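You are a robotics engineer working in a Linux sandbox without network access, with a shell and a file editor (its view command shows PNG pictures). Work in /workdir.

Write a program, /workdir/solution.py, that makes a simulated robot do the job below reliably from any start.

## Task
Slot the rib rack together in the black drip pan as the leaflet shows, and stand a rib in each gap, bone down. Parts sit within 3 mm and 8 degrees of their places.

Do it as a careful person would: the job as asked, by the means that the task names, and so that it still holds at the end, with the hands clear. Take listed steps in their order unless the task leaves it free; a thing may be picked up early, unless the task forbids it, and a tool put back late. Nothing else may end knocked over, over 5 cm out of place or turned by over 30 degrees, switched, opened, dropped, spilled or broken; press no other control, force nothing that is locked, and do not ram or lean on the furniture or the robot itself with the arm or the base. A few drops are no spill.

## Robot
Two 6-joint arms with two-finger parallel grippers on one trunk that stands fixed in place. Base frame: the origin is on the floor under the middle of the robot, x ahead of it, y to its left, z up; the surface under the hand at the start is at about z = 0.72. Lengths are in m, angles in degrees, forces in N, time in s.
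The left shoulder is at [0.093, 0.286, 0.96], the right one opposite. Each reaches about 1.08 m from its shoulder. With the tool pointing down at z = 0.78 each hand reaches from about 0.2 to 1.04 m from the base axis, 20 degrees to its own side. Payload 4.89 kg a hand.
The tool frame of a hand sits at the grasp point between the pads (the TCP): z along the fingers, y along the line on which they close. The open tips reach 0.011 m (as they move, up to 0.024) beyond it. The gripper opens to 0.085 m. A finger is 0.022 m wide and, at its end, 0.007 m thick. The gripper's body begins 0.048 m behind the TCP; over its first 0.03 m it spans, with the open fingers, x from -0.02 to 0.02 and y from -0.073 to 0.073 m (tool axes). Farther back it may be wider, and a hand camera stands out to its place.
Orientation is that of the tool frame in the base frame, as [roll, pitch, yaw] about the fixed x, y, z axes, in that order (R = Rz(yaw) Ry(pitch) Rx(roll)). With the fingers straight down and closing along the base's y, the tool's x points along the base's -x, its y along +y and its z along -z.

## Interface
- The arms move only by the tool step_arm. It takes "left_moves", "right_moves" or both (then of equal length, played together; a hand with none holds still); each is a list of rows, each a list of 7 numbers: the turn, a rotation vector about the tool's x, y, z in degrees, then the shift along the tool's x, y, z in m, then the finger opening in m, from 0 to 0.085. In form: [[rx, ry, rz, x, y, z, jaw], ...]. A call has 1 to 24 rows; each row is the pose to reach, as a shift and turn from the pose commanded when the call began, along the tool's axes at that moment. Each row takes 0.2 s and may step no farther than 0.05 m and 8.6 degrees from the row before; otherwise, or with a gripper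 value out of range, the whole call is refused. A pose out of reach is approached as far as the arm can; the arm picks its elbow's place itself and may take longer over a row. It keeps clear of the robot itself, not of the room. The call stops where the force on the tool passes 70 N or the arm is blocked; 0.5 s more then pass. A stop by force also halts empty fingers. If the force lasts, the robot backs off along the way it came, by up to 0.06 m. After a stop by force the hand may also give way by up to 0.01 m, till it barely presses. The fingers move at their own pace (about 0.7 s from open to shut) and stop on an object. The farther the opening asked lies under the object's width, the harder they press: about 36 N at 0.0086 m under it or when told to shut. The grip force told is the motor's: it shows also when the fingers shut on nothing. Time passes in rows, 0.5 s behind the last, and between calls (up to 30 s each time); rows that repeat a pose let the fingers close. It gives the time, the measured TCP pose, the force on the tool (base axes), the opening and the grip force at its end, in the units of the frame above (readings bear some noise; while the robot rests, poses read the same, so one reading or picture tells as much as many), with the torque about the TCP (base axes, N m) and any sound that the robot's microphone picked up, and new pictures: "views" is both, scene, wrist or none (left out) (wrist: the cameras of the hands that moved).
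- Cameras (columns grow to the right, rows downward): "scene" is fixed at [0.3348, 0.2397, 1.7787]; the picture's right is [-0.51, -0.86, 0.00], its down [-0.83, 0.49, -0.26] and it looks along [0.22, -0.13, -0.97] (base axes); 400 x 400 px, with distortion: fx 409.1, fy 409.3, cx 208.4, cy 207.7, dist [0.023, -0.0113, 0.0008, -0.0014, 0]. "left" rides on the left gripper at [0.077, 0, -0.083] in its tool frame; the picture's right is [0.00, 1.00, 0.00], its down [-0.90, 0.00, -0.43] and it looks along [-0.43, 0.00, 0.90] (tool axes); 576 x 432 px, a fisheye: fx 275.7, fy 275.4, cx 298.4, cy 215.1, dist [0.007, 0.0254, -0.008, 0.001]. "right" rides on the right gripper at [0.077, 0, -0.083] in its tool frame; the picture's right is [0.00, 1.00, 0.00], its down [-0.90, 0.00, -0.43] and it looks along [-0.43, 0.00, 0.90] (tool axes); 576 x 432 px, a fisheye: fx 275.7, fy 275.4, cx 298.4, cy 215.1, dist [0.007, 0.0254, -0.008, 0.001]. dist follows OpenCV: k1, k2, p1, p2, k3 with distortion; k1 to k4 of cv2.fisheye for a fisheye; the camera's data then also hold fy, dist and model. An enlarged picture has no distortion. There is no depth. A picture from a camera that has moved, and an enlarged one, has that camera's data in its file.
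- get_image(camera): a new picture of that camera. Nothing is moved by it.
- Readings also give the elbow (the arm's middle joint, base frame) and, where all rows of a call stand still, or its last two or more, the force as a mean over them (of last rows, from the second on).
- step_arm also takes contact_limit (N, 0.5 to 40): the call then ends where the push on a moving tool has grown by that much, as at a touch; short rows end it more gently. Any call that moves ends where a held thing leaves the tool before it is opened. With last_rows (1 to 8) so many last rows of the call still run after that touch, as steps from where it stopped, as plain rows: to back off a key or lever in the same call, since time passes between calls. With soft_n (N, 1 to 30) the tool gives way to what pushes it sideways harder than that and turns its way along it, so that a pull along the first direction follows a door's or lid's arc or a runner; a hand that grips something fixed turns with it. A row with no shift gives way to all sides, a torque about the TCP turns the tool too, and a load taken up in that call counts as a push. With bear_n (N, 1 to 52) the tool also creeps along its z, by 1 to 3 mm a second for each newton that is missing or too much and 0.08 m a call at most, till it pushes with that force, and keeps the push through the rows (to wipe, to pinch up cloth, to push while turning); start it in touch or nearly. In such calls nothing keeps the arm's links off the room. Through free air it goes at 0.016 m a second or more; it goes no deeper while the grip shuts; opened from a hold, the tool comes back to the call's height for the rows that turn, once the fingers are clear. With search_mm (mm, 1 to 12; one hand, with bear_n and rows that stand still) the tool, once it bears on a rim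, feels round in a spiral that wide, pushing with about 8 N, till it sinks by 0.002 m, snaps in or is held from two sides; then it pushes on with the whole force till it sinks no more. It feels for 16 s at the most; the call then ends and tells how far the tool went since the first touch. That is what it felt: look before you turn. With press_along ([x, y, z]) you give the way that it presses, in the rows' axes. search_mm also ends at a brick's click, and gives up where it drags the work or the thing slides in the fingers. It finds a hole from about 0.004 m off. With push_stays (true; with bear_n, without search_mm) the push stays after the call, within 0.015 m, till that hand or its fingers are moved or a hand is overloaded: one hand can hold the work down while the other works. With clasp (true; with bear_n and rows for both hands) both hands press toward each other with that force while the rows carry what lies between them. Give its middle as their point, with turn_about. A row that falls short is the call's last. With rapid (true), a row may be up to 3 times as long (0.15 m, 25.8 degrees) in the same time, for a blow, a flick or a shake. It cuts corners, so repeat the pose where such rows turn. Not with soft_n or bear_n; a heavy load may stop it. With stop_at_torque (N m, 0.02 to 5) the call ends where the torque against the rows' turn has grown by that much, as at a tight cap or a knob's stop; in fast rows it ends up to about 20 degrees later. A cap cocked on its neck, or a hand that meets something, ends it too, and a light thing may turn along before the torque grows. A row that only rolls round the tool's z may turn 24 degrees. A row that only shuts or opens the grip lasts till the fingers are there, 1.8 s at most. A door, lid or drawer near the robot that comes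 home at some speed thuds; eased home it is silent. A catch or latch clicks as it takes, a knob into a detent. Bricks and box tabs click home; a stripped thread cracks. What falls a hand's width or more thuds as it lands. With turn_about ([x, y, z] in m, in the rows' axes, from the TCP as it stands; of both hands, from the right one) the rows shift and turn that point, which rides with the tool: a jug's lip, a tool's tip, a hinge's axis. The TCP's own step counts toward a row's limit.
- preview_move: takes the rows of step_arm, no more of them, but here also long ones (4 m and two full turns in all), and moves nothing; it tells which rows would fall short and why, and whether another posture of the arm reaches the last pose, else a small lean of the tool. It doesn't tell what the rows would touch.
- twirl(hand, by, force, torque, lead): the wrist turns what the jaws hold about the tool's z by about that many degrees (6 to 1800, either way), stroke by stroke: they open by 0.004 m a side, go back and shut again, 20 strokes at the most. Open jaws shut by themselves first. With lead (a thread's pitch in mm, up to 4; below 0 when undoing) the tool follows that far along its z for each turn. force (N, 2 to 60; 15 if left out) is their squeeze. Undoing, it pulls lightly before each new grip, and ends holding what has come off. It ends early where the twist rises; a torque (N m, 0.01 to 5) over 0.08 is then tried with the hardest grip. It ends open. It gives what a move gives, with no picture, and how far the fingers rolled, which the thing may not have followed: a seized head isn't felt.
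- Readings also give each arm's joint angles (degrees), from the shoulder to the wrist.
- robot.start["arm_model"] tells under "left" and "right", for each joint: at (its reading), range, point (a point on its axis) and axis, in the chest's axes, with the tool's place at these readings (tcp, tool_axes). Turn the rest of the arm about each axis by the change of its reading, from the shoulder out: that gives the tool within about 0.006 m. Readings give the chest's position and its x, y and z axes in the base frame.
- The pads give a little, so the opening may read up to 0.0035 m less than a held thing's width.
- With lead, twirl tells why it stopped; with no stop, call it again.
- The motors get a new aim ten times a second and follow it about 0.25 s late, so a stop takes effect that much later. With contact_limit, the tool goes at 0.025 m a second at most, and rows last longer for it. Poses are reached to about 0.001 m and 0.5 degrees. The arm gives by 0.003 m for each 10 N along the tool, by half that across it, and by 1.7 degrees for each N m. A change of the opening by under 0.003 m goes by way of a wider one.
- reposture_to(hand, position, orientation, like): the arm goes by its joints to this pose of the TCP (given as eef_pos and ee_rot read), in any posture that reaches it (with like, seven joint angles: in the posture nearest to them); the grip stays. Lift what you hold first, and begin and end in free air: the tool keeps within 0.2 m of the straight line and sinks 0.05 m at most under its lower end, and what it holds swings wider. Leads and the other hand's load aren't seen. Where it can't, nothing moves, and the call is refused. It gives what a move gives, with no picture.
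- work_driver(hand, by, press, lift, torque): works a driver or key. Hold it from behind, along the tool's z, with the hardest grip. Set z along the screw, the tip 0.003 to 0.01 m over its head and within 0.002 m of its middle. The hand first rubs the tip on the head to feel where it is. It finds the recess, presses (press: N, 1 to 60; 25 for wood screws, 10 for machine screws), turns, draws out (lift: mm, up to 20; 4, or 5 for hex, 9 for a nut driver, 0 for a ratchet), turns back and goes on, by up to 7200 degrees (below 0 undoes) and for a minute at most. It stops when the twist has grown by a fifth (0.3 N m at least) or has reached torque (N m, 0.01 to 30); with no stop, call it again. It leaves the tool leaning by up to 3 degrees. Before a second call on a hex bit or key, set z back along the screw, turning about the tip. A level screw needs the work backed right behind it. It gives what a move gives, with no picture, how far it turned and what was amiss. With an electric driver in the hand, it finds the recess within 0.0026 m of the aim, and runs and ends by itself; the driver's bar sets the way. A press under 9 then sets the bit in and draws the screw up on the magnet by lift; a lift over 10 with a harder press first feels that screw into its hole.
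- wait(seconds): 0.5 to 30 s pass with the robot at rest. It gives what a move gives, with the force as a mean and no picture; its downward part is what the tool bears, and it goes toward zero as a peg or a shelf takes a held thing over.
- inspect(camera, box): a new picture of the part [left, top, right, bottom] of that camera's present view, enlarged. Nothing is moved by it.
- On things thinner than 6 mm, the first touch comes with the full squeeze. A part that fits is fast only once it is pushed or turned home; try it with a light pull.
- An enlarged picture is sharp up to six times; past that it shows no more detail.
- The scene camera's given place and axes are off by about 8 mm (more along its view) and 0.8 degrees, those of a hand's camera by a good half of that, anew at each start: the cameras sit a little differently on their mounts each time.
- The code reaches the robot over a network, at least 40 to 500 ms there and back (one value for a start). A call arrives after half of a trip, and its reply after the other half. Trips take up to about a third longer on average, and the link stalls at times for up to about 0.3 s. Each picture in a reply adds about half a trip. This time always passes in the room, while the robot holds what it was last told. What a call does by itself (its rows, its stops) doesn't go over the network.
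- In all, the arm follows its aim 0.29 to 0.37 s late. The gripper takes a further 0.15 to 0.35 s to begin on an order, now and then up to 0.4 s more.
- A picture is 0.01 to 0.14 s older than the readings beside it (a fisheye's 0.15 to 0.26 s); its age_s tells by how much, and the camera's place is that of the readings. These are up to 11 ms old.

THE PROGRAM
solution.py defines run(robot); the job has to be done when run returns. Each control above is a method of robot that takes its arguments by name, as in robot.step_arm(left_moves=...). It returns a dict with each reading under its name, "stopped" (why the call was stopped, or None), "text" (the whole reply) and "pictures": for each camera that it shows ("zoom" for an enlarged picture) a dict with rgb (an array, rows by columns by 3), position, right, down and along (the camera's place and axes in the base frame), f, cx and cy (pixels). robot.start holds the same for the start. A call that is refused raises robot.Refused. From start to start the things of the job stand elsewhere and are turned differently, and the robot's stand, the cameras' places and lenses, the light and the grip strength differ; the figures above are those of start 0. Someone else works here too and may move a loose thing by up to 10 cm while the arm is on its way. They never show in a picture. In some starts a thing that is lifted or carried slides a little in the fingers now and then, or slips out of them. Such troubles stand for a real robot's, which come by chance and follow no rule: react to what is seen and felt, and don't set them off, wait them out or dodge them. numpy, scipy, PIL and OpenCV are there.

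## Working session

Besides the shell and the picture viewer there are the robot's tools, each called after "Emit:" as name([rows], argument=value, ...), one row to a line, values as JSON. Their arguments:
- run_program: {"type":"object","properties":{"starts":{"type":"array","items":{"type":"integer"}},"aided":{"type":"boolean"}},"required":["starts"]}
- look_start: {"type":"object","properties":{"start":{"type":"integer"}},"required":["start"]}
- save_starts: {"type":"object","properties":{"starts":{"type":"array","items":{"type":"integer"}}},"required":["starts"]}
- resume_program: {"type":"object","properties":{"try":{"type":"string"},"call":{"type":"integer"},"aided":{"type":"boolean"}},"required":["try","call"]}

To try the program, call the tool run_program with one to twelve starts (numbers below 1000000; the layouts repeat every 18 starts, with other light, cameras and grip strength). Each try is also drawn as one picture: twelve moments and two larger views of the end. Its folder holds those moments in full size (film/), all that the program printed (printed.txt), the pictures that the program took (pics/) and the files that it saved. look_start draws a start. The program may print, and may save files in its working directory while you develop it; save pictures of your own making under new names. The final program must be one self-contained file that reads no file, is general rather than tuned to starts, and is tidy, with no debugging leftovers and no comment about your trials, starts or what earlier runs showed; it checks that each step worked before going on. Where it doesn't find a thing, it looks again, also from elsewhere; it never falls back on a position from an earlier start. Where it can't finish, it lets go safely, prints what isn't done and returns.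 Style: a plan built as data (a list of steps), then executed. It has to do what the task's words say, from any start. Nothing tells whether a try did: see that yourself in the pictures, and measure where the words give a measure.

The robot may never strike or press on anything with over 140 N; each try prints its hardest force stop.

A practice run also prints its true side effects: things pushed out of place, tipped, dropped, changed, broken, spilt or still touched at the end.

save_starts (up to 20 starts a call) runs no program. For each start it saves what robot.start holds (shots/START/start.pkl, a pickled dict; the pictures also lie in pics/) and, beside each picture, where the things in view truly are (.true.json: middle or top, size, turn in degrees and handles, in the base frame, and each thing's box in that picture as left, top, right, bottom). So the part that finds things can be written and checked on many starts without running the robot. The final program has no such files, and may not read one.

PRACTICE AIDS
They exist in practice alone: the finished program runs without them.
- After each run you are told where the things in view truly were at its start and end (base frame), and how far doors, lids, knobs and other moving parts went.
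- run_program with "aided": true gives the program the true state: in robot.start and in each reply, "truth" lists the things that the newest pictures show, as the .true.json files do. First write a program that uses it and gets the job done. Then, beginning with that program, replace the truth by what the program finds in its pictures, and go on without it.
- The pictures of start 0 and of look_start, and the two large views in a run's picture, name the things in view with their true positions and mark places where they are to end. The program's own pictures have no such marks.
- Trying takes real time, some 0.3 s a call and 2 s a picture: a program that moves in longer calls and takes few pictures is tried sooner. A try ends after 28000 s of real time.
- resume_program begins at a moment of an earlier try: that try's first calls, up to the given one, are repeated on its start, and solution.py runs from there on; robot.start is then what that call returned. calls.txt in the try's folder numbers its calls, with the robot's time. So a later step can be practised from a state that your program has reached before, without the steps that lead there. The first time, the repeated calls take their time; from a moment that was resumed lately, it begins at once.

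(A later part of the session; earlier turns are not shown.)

```bash
cd /workdir; cat src/00_head.py src/10_geometry.py src/20_camera.py src/30_arm.py
```

```text
"""Slots the rib rack together in the drip pan and stands a rib in each gap.

The job is the list PLAN at the end of this file. Everything is found with the two hand cameras,
which are first calibrated against the still scene. A pose is a 4 x 4 matrix in the base frame;
a thing's own frame sits at its middle, with x along its length and z up.
"""
from contextlib import suppress
from dataclasses import dataclass
from functools import cached_property
from itertools import combinations, product

import cv2
import numpy as np
from scipy.optimize import least_squares
from scipy.spatial.transform import Rotation

TABLE = 0.72
UP = np.array([0.0, 0.0, 1.0])

# Length, thickness and height of the things.
SIZE = {
    "pan": (0.19, 0.31, 0.024),
    "stand": (0.29, 0.174, 0.021),
    "rail": (0.27, 0.003, 0.036),
    "divider": (0.12, 0.003, 0.064),
    "rib": (0.144, 0.038, 0.052),
    "bone": (0.144, 0.026, 0.018),
    "leaflet": (0.44, 0.08, 0.28),
}
LEAFLET_LEAN = 20
ROUNDING = {"rib": 0.009}
CHAMFER = {"rail": 0.0, "divider": 0.016}
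# Height of a part's foot over the table where it belongs, its way down from where it may first touch,
# and from where it has least play.
SEAT_FOOT = {"rail": 0.004, "divider": 0.010, "rib": 0.040}
ENTRY = {"rail": 0.018, "divider": 0.030, "rib": 0.034}
NARROWS = {"rail": 0.018, "divider": 0.014, "rib": 0.0}
GROOVES = (-0.07, -0.035, 0.0, 0.035, 0.07)
GROOVE_FOOT = 0.008


class Trouble(Exception):
    """A step cannot be finished."""


@dataclass(eq=False)
class Thing:
    kind: str
    pose: np.ndarray

    @property
    def size(self):
        return np.array(SIZE[self.kind])

    @property
    def place(self):
        return self.pose[:3, 3]
# ---------------------------------------------------------------- geometry

def shift(x=0.0, y=0.0, z=0.0):
    pose = np.eye(4)
    pose[:3, 3] = x, y, z
    return pose


def turn(axis, degrees):
    i, j = {"x": (1, 2), "y": (2, 0), "z": (0, 1)}[axis]
    c, s = np.cos(np.radians(degrees)), np.sin(np.radians(degrees))
    pose = np.eye(4)
    pose[i, i], pose[i, j], pose[j, i], pose[j, j] = c, -s, s, c
    return pose


def twist(vector):
    """The pose made of a shift (m) and a rotation vector (radians)."""
    pose = shift(*vector[:3])
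    pose[:3, :3] = Rotation.from_rotvec(vector[3:]).as_matrix()
    return pose


def untwist(pose):
    return np.r_[pose[:3, 3], Rotation.from_matrix(pose[:3, :3]).as_rotvec()]


def inverse(pose):
    return np.linalg.inv(pose)


def carry(pose, points):
    return np.asarray(points, float) @ pose[:3, :3].T + pose[:3, 3]


def unit(vectors):
    return vectors / np.maximum(np.linalg.norm(vectors, axis=-1, keepdims=True), 1e-12)


def raised(pose, height):
    return shift(z=height) @ pose


def heading(pose):
    """The yaw of a thing or a tool, read from its y axis."""
    return np.degrees(np.arctan2(-pose[0, 1], pose[1, 1]))


def levelled(pose):
    """The level pose at the same place whose x axis heads the same way."""
    return shift(*pose[:3, 3]) @ turn("z", np.degrees(np.arctan2(pose[1, 0], pose[0, 0])))


def tilt(pose, axis=2):
    """The angle between one of a pose's axes and straight up."""
    return np.degrees(np.arccos(np.clip(pose[2, axis], -1, 1)))


def apart(a, b):
    """Distance and angle between two poses."""
    change = untwist(inverse(a) @ b)
    return np.linalg.norm(change[:3]), np.degrees(np.linalg.norm(change[3:]))


def downward(yaw=0.0, pitch=0.0, roll=0.0):
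    """A tool that points down; pitch leans its tips toward +x, roll toward +y."""
    return turn("z", yaw) @ turn("x", roll) @ turn("y", 180 - pitch)


def between(a, b, share):
    """A pose on the way from a to b; the yaw never passes through the robot's own direction."""
    yaw_a, yaw_b = heading(a), heading(b)
    lean_a, lean_b = (turn("z", -yaw_a) @ a)[:3, :3], (turn("z", -yaw_b) @ b)[:3, :3]
    change = Rotation.from_matrix(lean_a.T @ lean_b).as_rotvec()
    pose = shift(*(a[:3, 3] + share * (b[:3, 3] - a[:3, 3])))
    pose[:3, :3] = (turn("z", yaw_a + share * (yaw_b - yaw_a))[:3, :3] @ lean_a
                    @ Rotation.from_rotvec(share * change).as_matrix())
    return pose


def nearest_on(path, pose):
    """The pose on a path that lies nearest to this one."""
    stops = [between(a, b, share) for a, b in zip(path, path[1:]) for share in np.linspace(0, 1, 13)]
    return min(stops, key=lambda stop: np.linalg.norm(stop[:3, 3] - pose[:3, 3]))


def box_distance(points, thing):
    """Signed distance of points from a thing's bounding box."""
    radius = ROUNDING.get(thing.kind, 0.0)
    beyond = np.abs(carry(inverse(thing.pose), points)) - thing.size / 2 + radius
    return np.linalg.norm(np.maximum(beyond, 0), axis=-1) + np.minimum(beyond.max(axis=-1), 0) - radius


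def lattice(*ranges):
    return np.array(list(product(*ranges)), float)
# ---------------------------------------------------------------- pictures

def pixel_values(image, pixels):
    flat = np.clip(pixels, -9, 9999).astype(np.float32).reshape(-1, 2)
    padded = np.resize(flat, (len(flat) // 1024 + 1, 1024, 2))
    values = cv2.remap(image, padded, None, cv2.INTER_LINEAR).reshape(-1, *image.shape[2:])
    return values[:len(flat)].reshape(pixels.shape[:-1] + image.shape[2:])


def ramp(values, low, high):
    return np.clip((values - low) / (high - low), 0, 1)


class View:
    """A hand camera's picture, placed with that hand's present calibration."""

    def __init__(self, hand, picture, tool, opening):
        self.hand, self.tool, self.opening = hand, tool, opening
        self.rgb = np.asarray(picture["rgb"], np.uint8)
        self.focal = np.array([picture["f"], picture.get("fy", picture["f"])])
        self.centre = np.array([picture["cx"], picture["cy"]])
        self.fisheye = picture["dist"] if picture.get("model") == "fisheye" else None
        given = shift(*picture["position"])
        given[:3, :3] = Rotation.from_matrix(
            np.column_stack([picture["right"], picture["down"], picture["along"]])).as_matrix()
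        self.given = given

    @property
    def pose(self):
        return self.given @ self.hand.mount

    @property
    def eye(self):
        return self.pose[:3, 3]

    def spread(self, angle):
        k, square = self.fisheye, angle * angle
        return angle * (1 + square * (k[0] + square * (k[1] + square * (k[2] + square * k[3]))))

    def project(self, points):
        local = carry(inverse(self.pose), points)
        side, depth = local[..., :2], local[..., 2:]
        if self.fisheye is None:
            return self.centre + self.focal * side / np.maximum(depth, 1e-6)
        radius = np.maximum(np.linalg.norm(side, axis=-1, keepdims=True), 1e-9)
        angle = np.minimum(np.arctan2(radius, depth), 1.6)
        return self.centre + self.focal * side / radius * self.spread(angle)

    @cached_property
    def open_area(self):
        """1 where the picture shows the room, 0 on the gripper and outside the lens's circle."""
        mask = np.zeros(self.rgb.shape[:2], np.uint8)
        if self.fisheye is None:
            mask[:] = 1
        else:
            cv2.circle(mask, tuple(int(c) for c in self.centre), int(1.1 * self.focal[0]), 1, -1)
        for piece in gripper_pieces(self.opening):
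            corners = cv2.convexHull(self.project(carry(self.tool, piece)).astype(np.float32))
            cv2.fillConvexPoly(mask, np.clip(corners, -4000, 4000).astype(np.int32), 0)
        mask[:1], mask[-1:], mask[:, :1], mask[:, -1:] = 0, 0, 0, 0
        return cv2.erode(mask, np.ones((7, 7), np.uint8)).astype(np.float32)

    @cached_property
    def colour(self):
        return cv2.GaussianBlur(self.rgb.astype(np.float32), (0, 0), 0.7)

    @cached_property
    def lightness(self):
        """Brightness, with 1 for the usual brightness of the room."""
        grey = self.colour.max(axis=2)
        return grey / float(np.percentile(grey[self.open_area > 0], 65))

    @cached_property
    def redness(self):
        red, green, blue = np.moveaxis(self.colour, 2, 0)
        return (red - np.maximum(green, blue)) / (red + 12)

    @cached_property
    def meatiness(self):
        return ramp(self.redness, 0.32, 0.48)

    @cached_property
    def darkness(self):
        return 1 - ramp(self.lightness, 0.38, 0.6)

    @cached_property
    def woodiness(self):
        red, green, blue = np.moveaxis(self.colour, 2, 0)
        yellow = (np.minimum(red, green) - blue) / (green + 12)
        return ramp(yellow, 0.16, 0.4) * ramp(self.redness, 0.02, 0.1) * (1 - ramp(self.redness, 0.38, 0.48))

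    @cached_property
    def sheen(self):
        """High on bare metal that mirrors the sky, lower on wood, leaves and the pan."""
        return np.log(self.colour[..., 2] + 10) - 0.6 * np.log(self.colour[..., 0] + 10)

    @cached_property
    def shade(self):
        """Colour on a scale on which an edge shows as well in the shade as in the light."""
        return np.log(self.colour + 25)

    @cached_property
    def slopes(self):
        """The products of the picture's slopes to the right and downward."""
        right, down = (cv2.Sobel(self.shade, -1, k, 1 - k, scale=0.125) for k in (1, 0))
        products = np.dstack([(right * right).sum(2), (right * down).sum(2), (down * down).sum(2)])
        return cv2.GaussianBlur(products, (0, 0), 0.8)

    def edges(self, points, directions):
        """How clearly the picture shows an edge through each point along its direction, and if the point is in view."""
        pixels = self.project(points)
        x, y = np.moveaxis(unit(self.project(points + 0.001 * directions) - pixels), -1, 0)
        xx, xy, yy = np.moveaxis(pixel_values(self.slopes, pixels), -1, 0)
        along = xx * x * x + 2 * xy * x * y + yy * y * y
        return np.tanh(np.sqrt(np.maximum(xx + yy - 6 * along, 0)) / 0.07), pixel_values(self.open_area, pixels)

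    def sample(self, image, points):
        """The values of an image of this view at places in the room."""
        return pixel_values(image, self.project(points))

    def bearings(self, pixels):
        """Unit rays of a fisheye's pixels, in the camera's own axes."""
        side = (pixels - self.centre) / self.focal
        radius = np.maximum(np.linalg.norm(side, axis=-1, keepdims=True), 1e-9)
        angle = radius.copy()
        for _ in range(12):
            angle += radius - self.spread(angle)
        return np.concatenate([side / radius * np.sin(angle), np.cos(angle)], axis=-1)
# ---------------------------------------------------------------- arms

PARKED = {"left": shift(0.36, 0.38, 1.05) @ downward(), "right": shift(0.42, -0.55, 1.05) @ downward()}
FINGER_TIP = 0.024
CAMERA = np.array([0.077, 0.0, -0.083])


def tip_reach(opening):
    """How far the finger tips stand out beyond the TCP at this opening."""
    return FINGER_TIP - 0.057 * (1 - np.sqrt(1 - ((opening / 2 - 0.005) / 0.057) ** 2))


def hand_points(opening):
    """Points on the surface of the fingers, knuckles, body and camera, in the tool frame."""
    tip, half = tip_reach(opening), opening / 2
    across = (-0.011, -0.0055, 0.0, 0.0055, 0.011)
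    one_side = np.vstack([
        lattice(across, half + np.array([0.001, 0.0035, 0.0065]), [tip]),
        lattice(across, half + np.array([0.0065, 0.013]), tip - np.array([0.0065, 0.015, 0.025])),
        lattice((-0.014, 0.0, 0.014), half + np.array([0.012, 0.019, 0.026, 0.032]), [tip - 0.047]),
        lattice((-0.02, 0.0, 0.02), (0.02, 0.04, 0.06, min(0.073, 0.062 + half / 3)), (-0.05, -0.075)),
    ])
    camera = CAMERA + lattice((-0.02, 0.0, 0.02), (-0.018, 0.0, 0.018), (-0.02, 0.02))
    flange = lattice((-0.03, 0.03), (-0.03, 0.03), (-0.11, -0.15))
    return np.vstack([one_side, one_side * [1, -1, 1], camera, flange])


def gripper_pieces(opening):
    """Convex pieces that together cover what a hand's camera sees of its gripper."""
    tip, half = tip_reach(opening), opening / 2
    finger = lattice((-0.012, 0.012), half + np.array([-0.001, 0.008]), (tip + 0.001, tip - 0.04))
    back = lattice((-0.012, 0.012), half + np.array([0.0, 0.014]), (tip - 0.007, tip - 0.04))
    knuckle = lattice((-0.018, 0.018), half + np.array([-0.002, 0.032]), (tip - 0.042, tip - 0.055))
    links = lattice((-0.02, 0.02), (0.008, 0.07), (-0.07, -0.09))
    side = [np.vstack([finger, back]), np.vstack([back[1::2], knuckle]), np.vstack([knuckle, links])]
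    return side + [piece * [1, -1, 1] for piece in side] + [lattice((0, 0.036), (-0.04, 0, 0.04), (-0.069, -0.09))]


class Hand:
    """One arm with its gripper and camera. `aim` is the pose that it was last told."""

    STRETCH = 0.803

    def __init__(self, robot, side):
        self.robot, self.side = robot, side
        self.outward = 1 if side == "left" else -1
        model = robot.start["arm_model"][side]
        self.base = np.array(model["point"][0]) + robot.start["chest position"]
        self.reply = robot.start
        self.aim, self.readings = self.measured, 1
        self.jaw = min(self.width, 0.085)
        self.mount = np.eye(4)
        self.load = self.held = None

    @property
    def measured(self):
        pose = shift(*self.reply[self.side + "_eef_pos"])
        pose[:3, :3] = Rotation.from_euler("xyz", self.reply[self.side + "_ee_rot"], degrees=True).as_matrix()
        return pose

    @property
    def width(self):
        return self.reply[self.side + "_width"]

    @property
    def force(self):
        return np.array(self.reply[self.side + "_force"])

    @property
    def parked(self):
        return apart(self.aim, PARKED[self.side])[0] < 0.02

    def holds(self, thing):
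        """Whether the fingers stand as far apart as the thing is wide between them."""
        width = thing.size[np.abs(self.held[:3, 1]).argmax()]
        return abs(self.width - width) < (0.0018 if width < 0.01 else 0.007)

    def limb(self, tool):
        """Elbow, first wrist joint and sideways axis of the arm, and how far it is stretched."""
        wrist = tool[:3, 3] - 0.242 * tool[:3, 2]
        x, y, _ = wrist - self.base
        angle = np.arctan2(y, x) + self.outward * np.arcsin(min(1.0, 0.134 / np.hypot(x, y)))
        side = np.array([-np.sin(angle), np.cos(angle), 0.0])
        joint = wrist - 0.1 * unit(np.cross(tool[:3, 2], side)) + 0.134 * self.outward * side
        stretch = np.linalg.norm(joint - self.base)
        line = (joint - self.base) / stretch
        along = (0.425 ** 2 - 0.392 ** 2 + stretch ** 2) / (2 * stretch)
        rise = np.sqrt(max(0.425 ** 2 - along ** 2, 0.0))
        elbow = self.base + along * line + rise * unit(UP - line[2] * line)
        return elbow, joint, self.outward * side, stretch

    def reaches(self, tool):
        return self.limb(tool)[3] < self.STRETCH

    def play(self, poses, **options):
        """Runs through poses, one a row. Returns why the arm stopped, or None."""
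        for first in range(0, len(poses), 24):
            part, back = poses[first:first + 24], inverse(self.aim)
            changes = [untwist(back @ pose) for pose in part]
            rows = [[*map(float, np.degrees(c[3:])), *map(float, c[:3]), float(self.jaw)] for c in changes]
            self.reply = self.robot.step_arm(**{self.side + "_moves": rows}, **options)
            stopped = self.reply["stopped"]
            if stopped:
                on_line = "row's line" in stopped
                self.aim = nearest_on([self.aim] + part, self.measured) if on_line else self.measured
                self.readings = 1 if on_line else 0
                return stopped
            # The aim is not told after a stop, so it is averaged from the readings that follow.
            self.readings = min(self.readings + 1, 8)
            error = untwist(inverse(part[-1]) @ self.measured)
            loaded = np.linalg.norm(self.force) > 4.5
            self.aim = part[-1] @ twist(error * (0 if loaded else 1 / self.readings))
        return None

    def move(self, *goals, step=0.04, settle=0, **options):
        """Moves through the goals in straight lines, then rests for `settle` rows."""
        poses, last = [], self.aim
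        for goal in goals:
            distance, angle = apart(last, goal)
            angle = max(angle, abs(heading(goal) - heading(last)))
            count = int(np.ceil(max(distance / step, angle / 6.5, 1)))
            poses += [between(last, goal, k / count) for k in range(1, count + 1)]
            last = goal
        return self.play(poses + [last] * settle, **options)

    def trimmed(self, goal):
        """What to aim at so that the tool comes to a goal nearby, given how far it is off its aim now."""
        return goal @ inverse(self.measured) @ self.aim

    def bear_down(self, width):
        """Bears down lightly; with a width (mm), it also feels round in a spiral till the held part sinks."""
        down = [float(part) for part in -self.aim[2, :3]]
        search = dict(search_mm=width) if width else {}
        self.play([self.aim] * (2 if width else 10), bear_n=8, press_along=down, **search)
        self.aim, self.readings = self.measured, 0

    def set_jaw(self, opening):
        self.jaw = opening
        return self.play([self.aim])

    def view(self, reply, name):
        return View(self, reply["pictures"][name], self.measured, self.width)

    def look(self):
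        return self.view(self.robot.get_image(camera=self.side), self.side)
```

```bash
cd /workdir; cat src/40_calibration.py src/41_fitting.py src/42_pan.py src/43_plates.py
```

```text
# ---------------------------------------------------------------- calibration

def landmarks(view):
    """Rays and descriptors of the marks that a picture shows."""
    grey = cv2.createCLAHE(2.0, (6, 6)).apply(cv2.cvtColor(view.rgb, cv2.COLOR_RGB2GRAY))
    finder = cv2.SIFT_create(1500, 3, 0.02, 10, 1.4, True)
    points, descriptors = finder.detectAndCompute(grey, view.open_area.astype(np.uint8))
    return view.bearings(np.array([point.pt for point in points]).reshape(-1, 2)), descriptors


def ray_misses(a, b, rays_a, rays_b):
    """By what angle the rays of two cameras miss each other."""
    one, other = rays_a @ a[:3, :3].T, rays_b @ b[:3, :3].T
    base = unit(b[:3, 3] - a[:3, 3])
    normal_one, normal_other = np.cross(base, one), np.cross(base, other)
    scale = np.sqrt((normal_one ** 2).sum(1) + (normal_other ** 2).sum(1) + 1e-4)
    return (normal_one * other).sum(1) / scale


def meeting_points(a, b, rays_a, rays_b):
    """Where the rays of two cameras meet, for those that do so at a clear angle."""
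    one, other = rays_a @ a[:3, :3].T, rays_b @ b[:3, :3].T
    normal = np.cross(one, other)
    distance = (np.cross(b[:3, 3] - a[:3, 3], other) * normal).sum(1) / np.maximum((normal ** 2).sum(1), 1e-9)
    meet = (np.abs(ray_misses(a, b, rays_a, rays_b)) < 0.002) & (np.linalg.norm(normal, axis=1) > 0.12) & (distance > 0)
    return (a[:3, 3] + distance[:, None] * one)[meet]


def calibrate(views):
    """Sets each camera's mount so that the rays to the same marks meet. Returns where they meet."""
    hands = list({view.hand.side: view.hand for view in views}.values())
    marks = [landmarks(view) for view in views]
    pairs = []
    for i, j in combinations(range(len(views)), 2):
        if min(len(marks[i][0]), len(marks[j][0])) < 2:
            continue
        matches = cv2.BFMatcher().knnMatch(marks[i][1], marks[j][1], k=2)
        index = np.array([(m.queryIdx, m.trainIdx) for m, n in matches if m.distance < 0.75 * n.distance], int)
        rays = [marks[k][0][index.reshape(-1, 2)[:, n]] for n, k in enumerate((i, j))]
        likely = np.abs(ray_misses(views[i].pose, views[j].pose, *rays)) < 0.05
        pairs.append((views[i], views[j], rays[0][likely], rays[1][likely]))

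    def misses(mounts):
        for hand, mount in zip(hands, mounts.reshape(-1, 6)):
            hand.mount = twist(mount)
        return np.concatenate([ray_misses(a.pose, b.pose, *rays) for a, b, *rays in pairs])

    mounts = np.zeros(6 * len(hands))
    for scale in (0.01, 0.003, 0.001):
        mounts = least_squares(lambda m: np.r_[misses(m), 0.05 * m], mounts, loss="cauchy", f_scale=scale,
                               x_scale=0.005, max_nfev=25).x
    misses(mounts)
    return np.vstack([meeting_points(a.pose, b.pose, *rays) for a, b, *rays in pairs])


def find_leaflet(marks, pan):
    """The leaning sheet behind the pan, from the printed marks that stand over the table there."""
    x, y, z = (marks - (*pan.place[:2], TABLE)).T
    foot = x - z * np.tan(np.radians(LEAFLET_LEAN))
    on = (z > 0.04) & (z < 0.27) & (foot > 0.1) & (foot < 0.45) & (np.abs(y) < 0.4)
    line = np.array([0.0, np.median(foot[on]) if on.any() else 0.0])
    for width in (0.03, 0.015, 0.01):
        on &= np.abs(foot - np.polyval(line, y)) < width
        if on.sum() < 20:
            return None
        line = np.polyfit(y[on], foot[on], 1)
    middle = np.percentile(y[on], (1, 99)).mean()
    place = shift(*(pan.place[:2] + (np.polyval(line, middle), middle)), TABLE)
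    return Thing("leaflet", place @ turn("z", 90 - np.degrees(np.arctan(line[0]))) @ turn("x", LEAFLET_LEAN)
                 @ shift(0, -SIZE["leaflet"][1] / 2, SIZE["leaflet"][2] / 2))
# ---------------------------------------------------------------- finding shapes in pictures

CELL = 0.004


def plan_view(views, feature, height, centre, half):
    """A feature of the pictures laid out on a level plane: its grid, mean value and whether it was seen."""
    xs, ys = (c + np.arange(-h, h + CELL / 2, CELL) for c, h in zip(centre[:2], half))
    grid = np.stack([*np.meshgrid(xs, ys, indexing="ij"), np.full((len(xs), len(ys)), height)], axis=-1)
    total, weight = np.zeros(grid.shape[:2]), np.zeros(grid.shape[:2])
    for view in views:
        steepness = np.maximum(unit(view.eye - grid)[..., 2], 0)
        share = view.sample(view.open_area, grid) * steepness ** 4
        total += share * view.sample(getattr(view, feature), grid)
        weight += share
    return grid, (total / np.maximum(weight, 1e-6)).astype(np.float32), weight > 0.02


def match_rectangle(grid, values, seen, size, yaws, band, margin=0.016):
    """How well a rectangle, high inside its rim and low around it, fits at each cell, and at which yaw."""
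    radius = int(np.hypot(*size[:2]) / 2 / CELL + margin / CELL) + 1
    cells = CELL * lattice(range(-radius, radius + 1), range(-radius, radius + 1), [0])
    signed = ((values - 0.5) * seen).astype(np.float32)
    scores = []
    for yaw in yaws:
        beyond = (np.abs(carry(turn("z", -yaw), cells))[:, :2] - np.array(size[:2]) / 2).max(axis=1)
        inner, outer = (beyond < 0) & (beyond > -band), (beyond > 0.002) & (beyond < margin)
        kernel = (inner / inner.sum() - outer / outer.sum()).reshape(2 * radius + 1, -1)
        scores.append(cv2.filter2D(signed, -1, kernel.astype(np.float32), borderType=cv2.BORDER_CONSTANT))
    return np.max(scores, axis=0), np.asarray(yaws)[np.argmax(scores, axis=0)]


def along_lines(starts, ends, spacing):
    """Points on straight lines, and the direction of the line at each."""
    points, directions = [np.zeros((0, 3))], [np.zeros((0, 3))]
    lengths = np.linalg.norm(np.subtract(ends, starts), axis=-1)
    marks = np.r_[0, np.cumsum(lengths)]
    for start, end, length, passed in zip(starts, ends, lengths, marks):
        places = np.arange((spacing / 2 - passed) % spacing, length, spacing)
        direction = unit(np.subtract(end, start))
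        points.append(start + places[:, None] * direction)
        directions.append(np.tile(direction, (len(places), 1)))
    return np.vstack(points), np.vstack(directions)


def silhouette(view, pose, corners, spacing):
    """The outline of a convex body as this view shows it, running so that its outside is on the left."""
    rays = unit(corners - carry(inverse(pose), view.eye))
    along = unit(rays.mean(axis=0))
    right = unit(np.cross(along, np.eye(3)[np.argmin(np.abs(along))]))
    flat = np.column_stack([rays @ right, rays @ np.cross(along, right)]) / np.maximum(rays @ along, 0.02)[:, None]
    ring = corners[cv2.convexHull(flat.astype(np.float32), returnPoints=False)[:, 0]]
    return along_lines(ring, np.roll(ring, -1, axis=0), spacing)


def hidden(view, points, things):
    """Which points lie behind one of the things, as seen from this view."""
    covered = np.zeros(len(points), bool)
    for thing in things:
        back = inverse(thing.pose)
        eye = carry(back, view.eye)
        ray = carry(back, points) - eye
        ray[np.abs(ray) < 1e-9] = 1e-9
        near, far = np.sort([(sign * (thing.size / 2 + 0.002) - eye) / ray for sign in (-1, 1)], axis=0)
        covered |= (near.max(axis=1) < np.minimum(far.min(axis=1), 1)) & (far.min(axis=1) > 0)
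    return covered


def fit_outline(thing, views, lines, response, freedom, reaches, covers=()):
    """Moves a thing's model onto the edges in the pictures.

    lines(view, pose) gives points and directions in the thing's frame; response(view, pixels, scale)
    rates each step of the pixel rows that cross them; freedom gives how far each of the three shifts
    and turns of the levelled thing may be in doubt (0 holds it fast). Returns the pose, the share of
    the points in view that lie on an edge, and their number.
    """
    pose = start = levelled(thing.pose)
    attitude, free = inverse(start) @ thing.pose, np.flatnonzero(freedom)
    doubt = np.asarray(freedom, float)[free]
    for reach in reaches:
        slopes, offsets, weights = [], [], []
        for view in views:
            points, directions = (carry(attitude, part) for part in lines(view, pose @ attitude))
            world = carry(pose, points)
            pixels = view.project(world)
            tangent = unit(view.project(carry(pose, points + 1e-4 * directions)) - pixels)
            normal = tangent[:, ::-1] * [1, -1]
            slope = np.stack([((view.project(carry(pose @ twist(1e-4 * np.eye(6)[k]), points)) - pixels)
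                               * normal).sum(axis=1) / 1e-4 for k in free], axis=1)
            scale = view.focal[0] / np.linalg.norm(world - view.eye, axis=1)
            limit = np.maximum(reach * scale, 2.0)
            steps = np.arange(-np.ceil(limit.max(initial=2)) - 8, np.ceil(limit.max(initial=2)) + 8.1, 0.5)
            rows = pixels[:, None] + steps[:, None] * normal[:, None]
            rating = response(view, rows, scale) * (np.abs(steps) <= limit[:, None])
            rating *= (1 - 0.4 * (steps / limit[:, None]) ** 2) * pixel_values(view.open_area, rows)
            best = np.clip(rating.argmax(axis=1), 1, len(steps) - 2)
            before, peak, after = (rating[np.arange(len(best)), best + k] for k in (-1, 0, 1))
            offset = steps[best] + 0.25 * np.clip((after - before) / np.maximum(2 * peak - before - after, 1e-6), -1, 1)
            shown = (pixel_values(view.open_area, pixels) > 0.5) & ~hidden(view, world, covers)
            slopes.append(slope[shown] / scale[shown, None])
            offsets.append(offset[shown] / scale[shown])
            weights.append(np.clip(peak, 0, 1)[shown] * np.minimum(scale[shown] / 1500, 1) ** 2)
        slope, offset, weight = np.vstack(slopes), np.concatenate(offsets), np.concatenate(weights)
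        if len(offset) < 8:
            return thing.pose, 0.0, 0
        moved, change = untwist(inverse(start) @ pose)[free], np.zeros(len(free))
        for width in reach * np.array([1, 0.6, 0.35, 0.25, 0.25]):
            trust = weight / (1 + ((offset - slope @ change) / width) ** 2) ** 2 / 0.002 ** 2
            change = np.linalg.solve(slope.T @ (slope * trust[:, None]) + np.diag(doubt ** -2.0),
                                     slope.T @ (offset * trust) - moved / doubt ** 2)
        pose = pose @ twist(np.eye(6)[free].T @ change)
    agree = (np.abs(offset - slope @ change) < 0.6 * reach) & (weight > 0.25 * np.percentile(weight, 75)) & (weight > 0)
    return pose @ attitude, agree.mean(), int(agree.sum())


def step_across(values, gap=2):
    """The rise of the values across each step of their rows."""
    padded = np.pad(values, [(0, 0), (gap, gap)] + [(0, 0)] * (values.ndim - 2), mode="edge")
    return padded[:, 2 * gap:] - padded[:, :-2 * gap]


def rounded_ring(length, width, radius, height):
    """The corners of a level rectangle with round corners."""
    angles = np.radians(np.linspace(0, 90, 5))
    quarter = np.column_stack([length / 2 - radius * (1 - np.cos(angles)), width / 2 - radius * (1 - np.sin(angles)),
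                               np.full(5, height)])
    return np.vstack([quarter * [a, b, 1] for a in (1, -1) for b in (1, -1)])


def peaks(score, least, radius):
    """The cells that top their surroundings, the best first."""
    width = 2 * int(radius / CELL) + 1
    cells = np.argwhere((score >= cv2.dilate(score, np.ones((width, width), np.uint8))) & (score > least))
    return sorted(map(tuple, cells), key=lambda cell: -score[cell])


def best_views(views, point, count):
    """The views that show a point from nearest by."""
    shown = [view for view in views if view.sample(view.open_area, point[None])[0] > 0.5]
    return sorted(shown, key=lambda view: np.linalg.norm(view.eye - point))[:count]


LEVEL = (0.05, 0.05, 0, 0, 0, 0.3)
FREE = (0.05, 0.05, 0.03, 0.3, 0.3, 0.3)
# ---------------------------------------------------------------- the pan and the stand

PAN_BODY = np.vstack([rounded_ring(0.1893, 0.3093, 0.017, height) for height in (0.0105, -0.0063)])


def refine_pan(pan, views, covers=(), reaches=(0.004, 0.002, 0.0012)):
    def response(view, rows, scale):
        light = pixel_values(view.lightness, rows)
        return step_across(np.minimum(light, 1.0)) / 0.25 * (1 - ramp(np.roll(light, 6, axis=1), 0.4, 0.6))

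    return fit_outline(pan, views, lambda view, pose: silhouette(view, pose, PAN_BODY, 0.004), response,
                       LEVEL, reaches, covers)


def fit_pan(rough, views, covers):
    """The best fit near a rough place, which the shade beside a neighbour may have drawn aside."""
    starts = [Thing("pan", rough.pose @ shift(x, y)) for x, y in lattice((0, -0.012, 0.012), (0, -0.012, 0.012))]
    fits = [refine_pan(start, views, covers, (0.01, 0.005, 0.002, 0.0012)) for start in starts]
    return max(fits, key=lambda fit: fit[1])


def find_pan(views):
    grid, values, seen = plan_view(views, "darkness", TABLE + 0.018, (0.72, -0.05), (0.32, 0.55))
    score, yaw = match_rectangle(grid, values, seen, SIZE["pan"], np.arange(-45, 46, 3), 0.022)
    best = np.unravel_index(score.argmax(), score.shape)
    return Thing("pan", shift(*grid[best][:2], TABLE + SIZE["pan"][2] / 2) @ turn("z", yaw[best])), score[best]


STAND_BODY = lattice((-0.145, 0.145), (-0.087, 0.087), (-0.0105, 0.0105))


def refine_stand(stand, views, covers=(), reaches=(0.008, 0.004, 0.002)):
    def response(view, rows, scale):
        wood = pixel_values(view.woodiness, rows)
        return -step_across(wood) / 0.4 * (1 - ramp(np.roll(wood, -14, axis=1), 0.75, 0.95))

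    return fit_outline(stand, views, lambda view, pose: silhouette(view, pose, STAND_BODY, 0.005), response,
                       LEVEL, reaches, covers)


def find_stand(views, near):
    grid, values, seen = plan_view(views, "woodiness", TABLE + 0.02, near, (0.3, 0.3))
    score, yaw = match_rectangle(grid, values, seen, SIZE["stand"], np.arange(-45, 46, 3), 0.04)
    best = np.unravel_index(score.argmax(), score.shape)
    rough = shift(*grid[best][:2], TABLE + SIZE["stand"][2] / 2) @ turn("z", yaw[best])
    # The dividers hide one side of the stand, so places to both sides are tried too.
    fits = [refine_stand(Thing("stand", rough @ shift(y=aside)), views) for aside in np.linspace(-0.036, 0.036, 7)]
    pose, share, _ = max(fits, key=lambda fit: fit[1])
    return Thing("stand", pose), share * (score[best] > 0.25)
# ---------------------------------------------------------------- the plates

SLOTS = np.array([-0.11, -0.055, 0.0, 0.055, 0.11])


def upper_edge(kind, eye, spacing):
    """Points on a plate's upper edge, weighted by how well they show from the eye.

    Points in the slots and just beyond the ends, where no edge may show, have negative weights.
    """
    half, _, top = np.array(SIZE[kind]) / 2
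    cut = CHAMFER[kind]
    corners = np.array([(half - cut, 0, top), (half, 0, top - cut - 1e-4), (half, 0, 0.013 - top)])
    ring = np.vstack([corners[::-1] * [-1, 1, 1], corners])
    points, directions = along_lines(ring[:-1], ring[1:], spacing)
    facing = (unit(eye - points) * np.cross(directions, (0, 1, 0))).sum(axis=1)
    weights = ramp(facing, 0.15, 0.6) * np.where(np.abs(directions[:, 2]) > 0.9, 0.2, 1) * spacing / 0.002
    bearing = (ring[:, 0] - eye[0]) / np.maximum(eye[2] - ring[:, 2], 0.01)
    outward = lattice((0.001, 0.002, 0.003, 0.005, 0.007, 0.009), [0], [0])
    gaps = [ring[bearing.argmin()] - outward, ring[bearing.argmax()] + outward]
    if kind == "rail":
        weights *= np.abs(points[:, :1] - SLOTS).min(axis=1) > 0.005
        gaps += [lattice(slot + np.array([-0.0015, 0, 0.0015]), [0], [top]) for slot in SLOTS]
    gaps = np.vstack(gaps)
    weights = np.r_[weights, -ramp(unit(eye - gaps)[:, 2], 0.15, 0.6)]
    points = np.vstack([points, gaps])
    return points, weights * np.minimum(0.2 / np.linalg.norm(eye - points, axis=1), 1) ** 2


def edge_scores(kind, poses, views, covers=(), spacing=0.002):
    """For each of these poses of a plate, the share of its upper edge that shows as a bright line."""
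    middle = poses[len(poses) // 2]
    total, shown = np.zeros(len(poses)), 0.0
    for view in views:
        points, weights = upper_edge(kind, carry(inverse(middle), view.eye), spacing)
        world = points @ poses[:, :3, :3].transpose(0, 2, 1) + poses[:, None, :3, 3]
        pixels = view.project(world)
        side = view.project(world + 0.0015 * poses[:, None, :3, 1]) - pixels
        side += 2.5 * unit(side)
        flanks = np.maximum(pixel_values(view.sheen, pixels + side), pixel_values(view.sheen, pixels - side))
        core = (pixel_values(view.sheen, pixels + 0.25 * side) + pixel_values(view.sheen, pixels - 0.25 * side)) / 2
        line = np.tanh(np.maximum(core - flanks, 0) / 0.25)
        weights = weights * ~hidden(view, carry(middle, points), covers) * pixel_values(view.open_area, pixels)
        total += (weights * (line - 0.35)).sum(axis=1)
        shown += np.maximum(weights, 0).sum(axis=1).max()
    return 0.35 + total / max(shown, 12)


def search_pose(pose, score, spans):
    """The best pose nearby. Each of the spans is one round: (axis, half width, steps) for every axis tried."""
    best = 0.0
    for span in spans:
        changes = np.zeros((int(np.prod([steps for _, _, steps in span])), 6))
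        changes[:, [axis for axis, _, _ in span]] = lattice(*[np.linspace(-half, half, steps) for _, half, steps in span])
        moves = np.tile(np.eye(4), (len(changes), 1, 1))
        moves[:, :3, :3], moves[:, :3, 3] = Rotation.from_rotvec(changes[:, 3:]).as_matrix(), changes[:, :3]
        scores = score(pose @ moves)
        best = scores.max()
        weights = np.maximum(scores - 0.985 * best, 0) + 1e-9
        pose = pose @ twist(weights @ changes / weights.sum())
    return pose, best


def refine_plate(plate, views, covers=()):
    """Fits a standing plate to its upper edge. Returns its pose and how much of that edge was seen."""
    rounds = (((0, 0.012, 5), (1, 0.007, 11), (5, 0.02, 3)), ((1, 0.0015, 7), (5, 0.012, 7)), ((0, 0.03, 121),),
              ((1, 0.001, 7), (5, 0.005, 5)))
    return search_pose(plate.pose, lambda poses: edge_scores(plate.kind, poses, views, covers), rounds)


def find_plates(views, stand):
    """The plates that stand in the grooves."""
    plates = []
    for groove in GROOVES:
        found = []
        for kind, reach in (("rail", 0.01), ("divider", 0.1)):
            height = GROOVE_FOOT + (SIZE[kind][2] - SIZE["stand"][2]) / 2
            poses = np.array([stand.pose @ shift(along, groove + aside, height)
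                              for along in np.arange(-reach, reach + 0.001, 0.005)
                              for aside in np.linspace(-0.006, 0.006, 9)])
            found += zip(edge_scores(kind, poses, views, spacing=0.005), (Thing(kind, pose) for pose in poses))
        taken = []
        for score, plate in sorted(found, key=lambda item: -item[0] - 0.1 * (item[1].kind == "rail")):
            if score > 0.45 and all(np.linalg.norm(plate.place - other.place) > (plate.size[0] + other.size[0]) / 2 - 0.01
                                   for other in taken):
                taken.append(plate)
        plates += taken
    return plates
```

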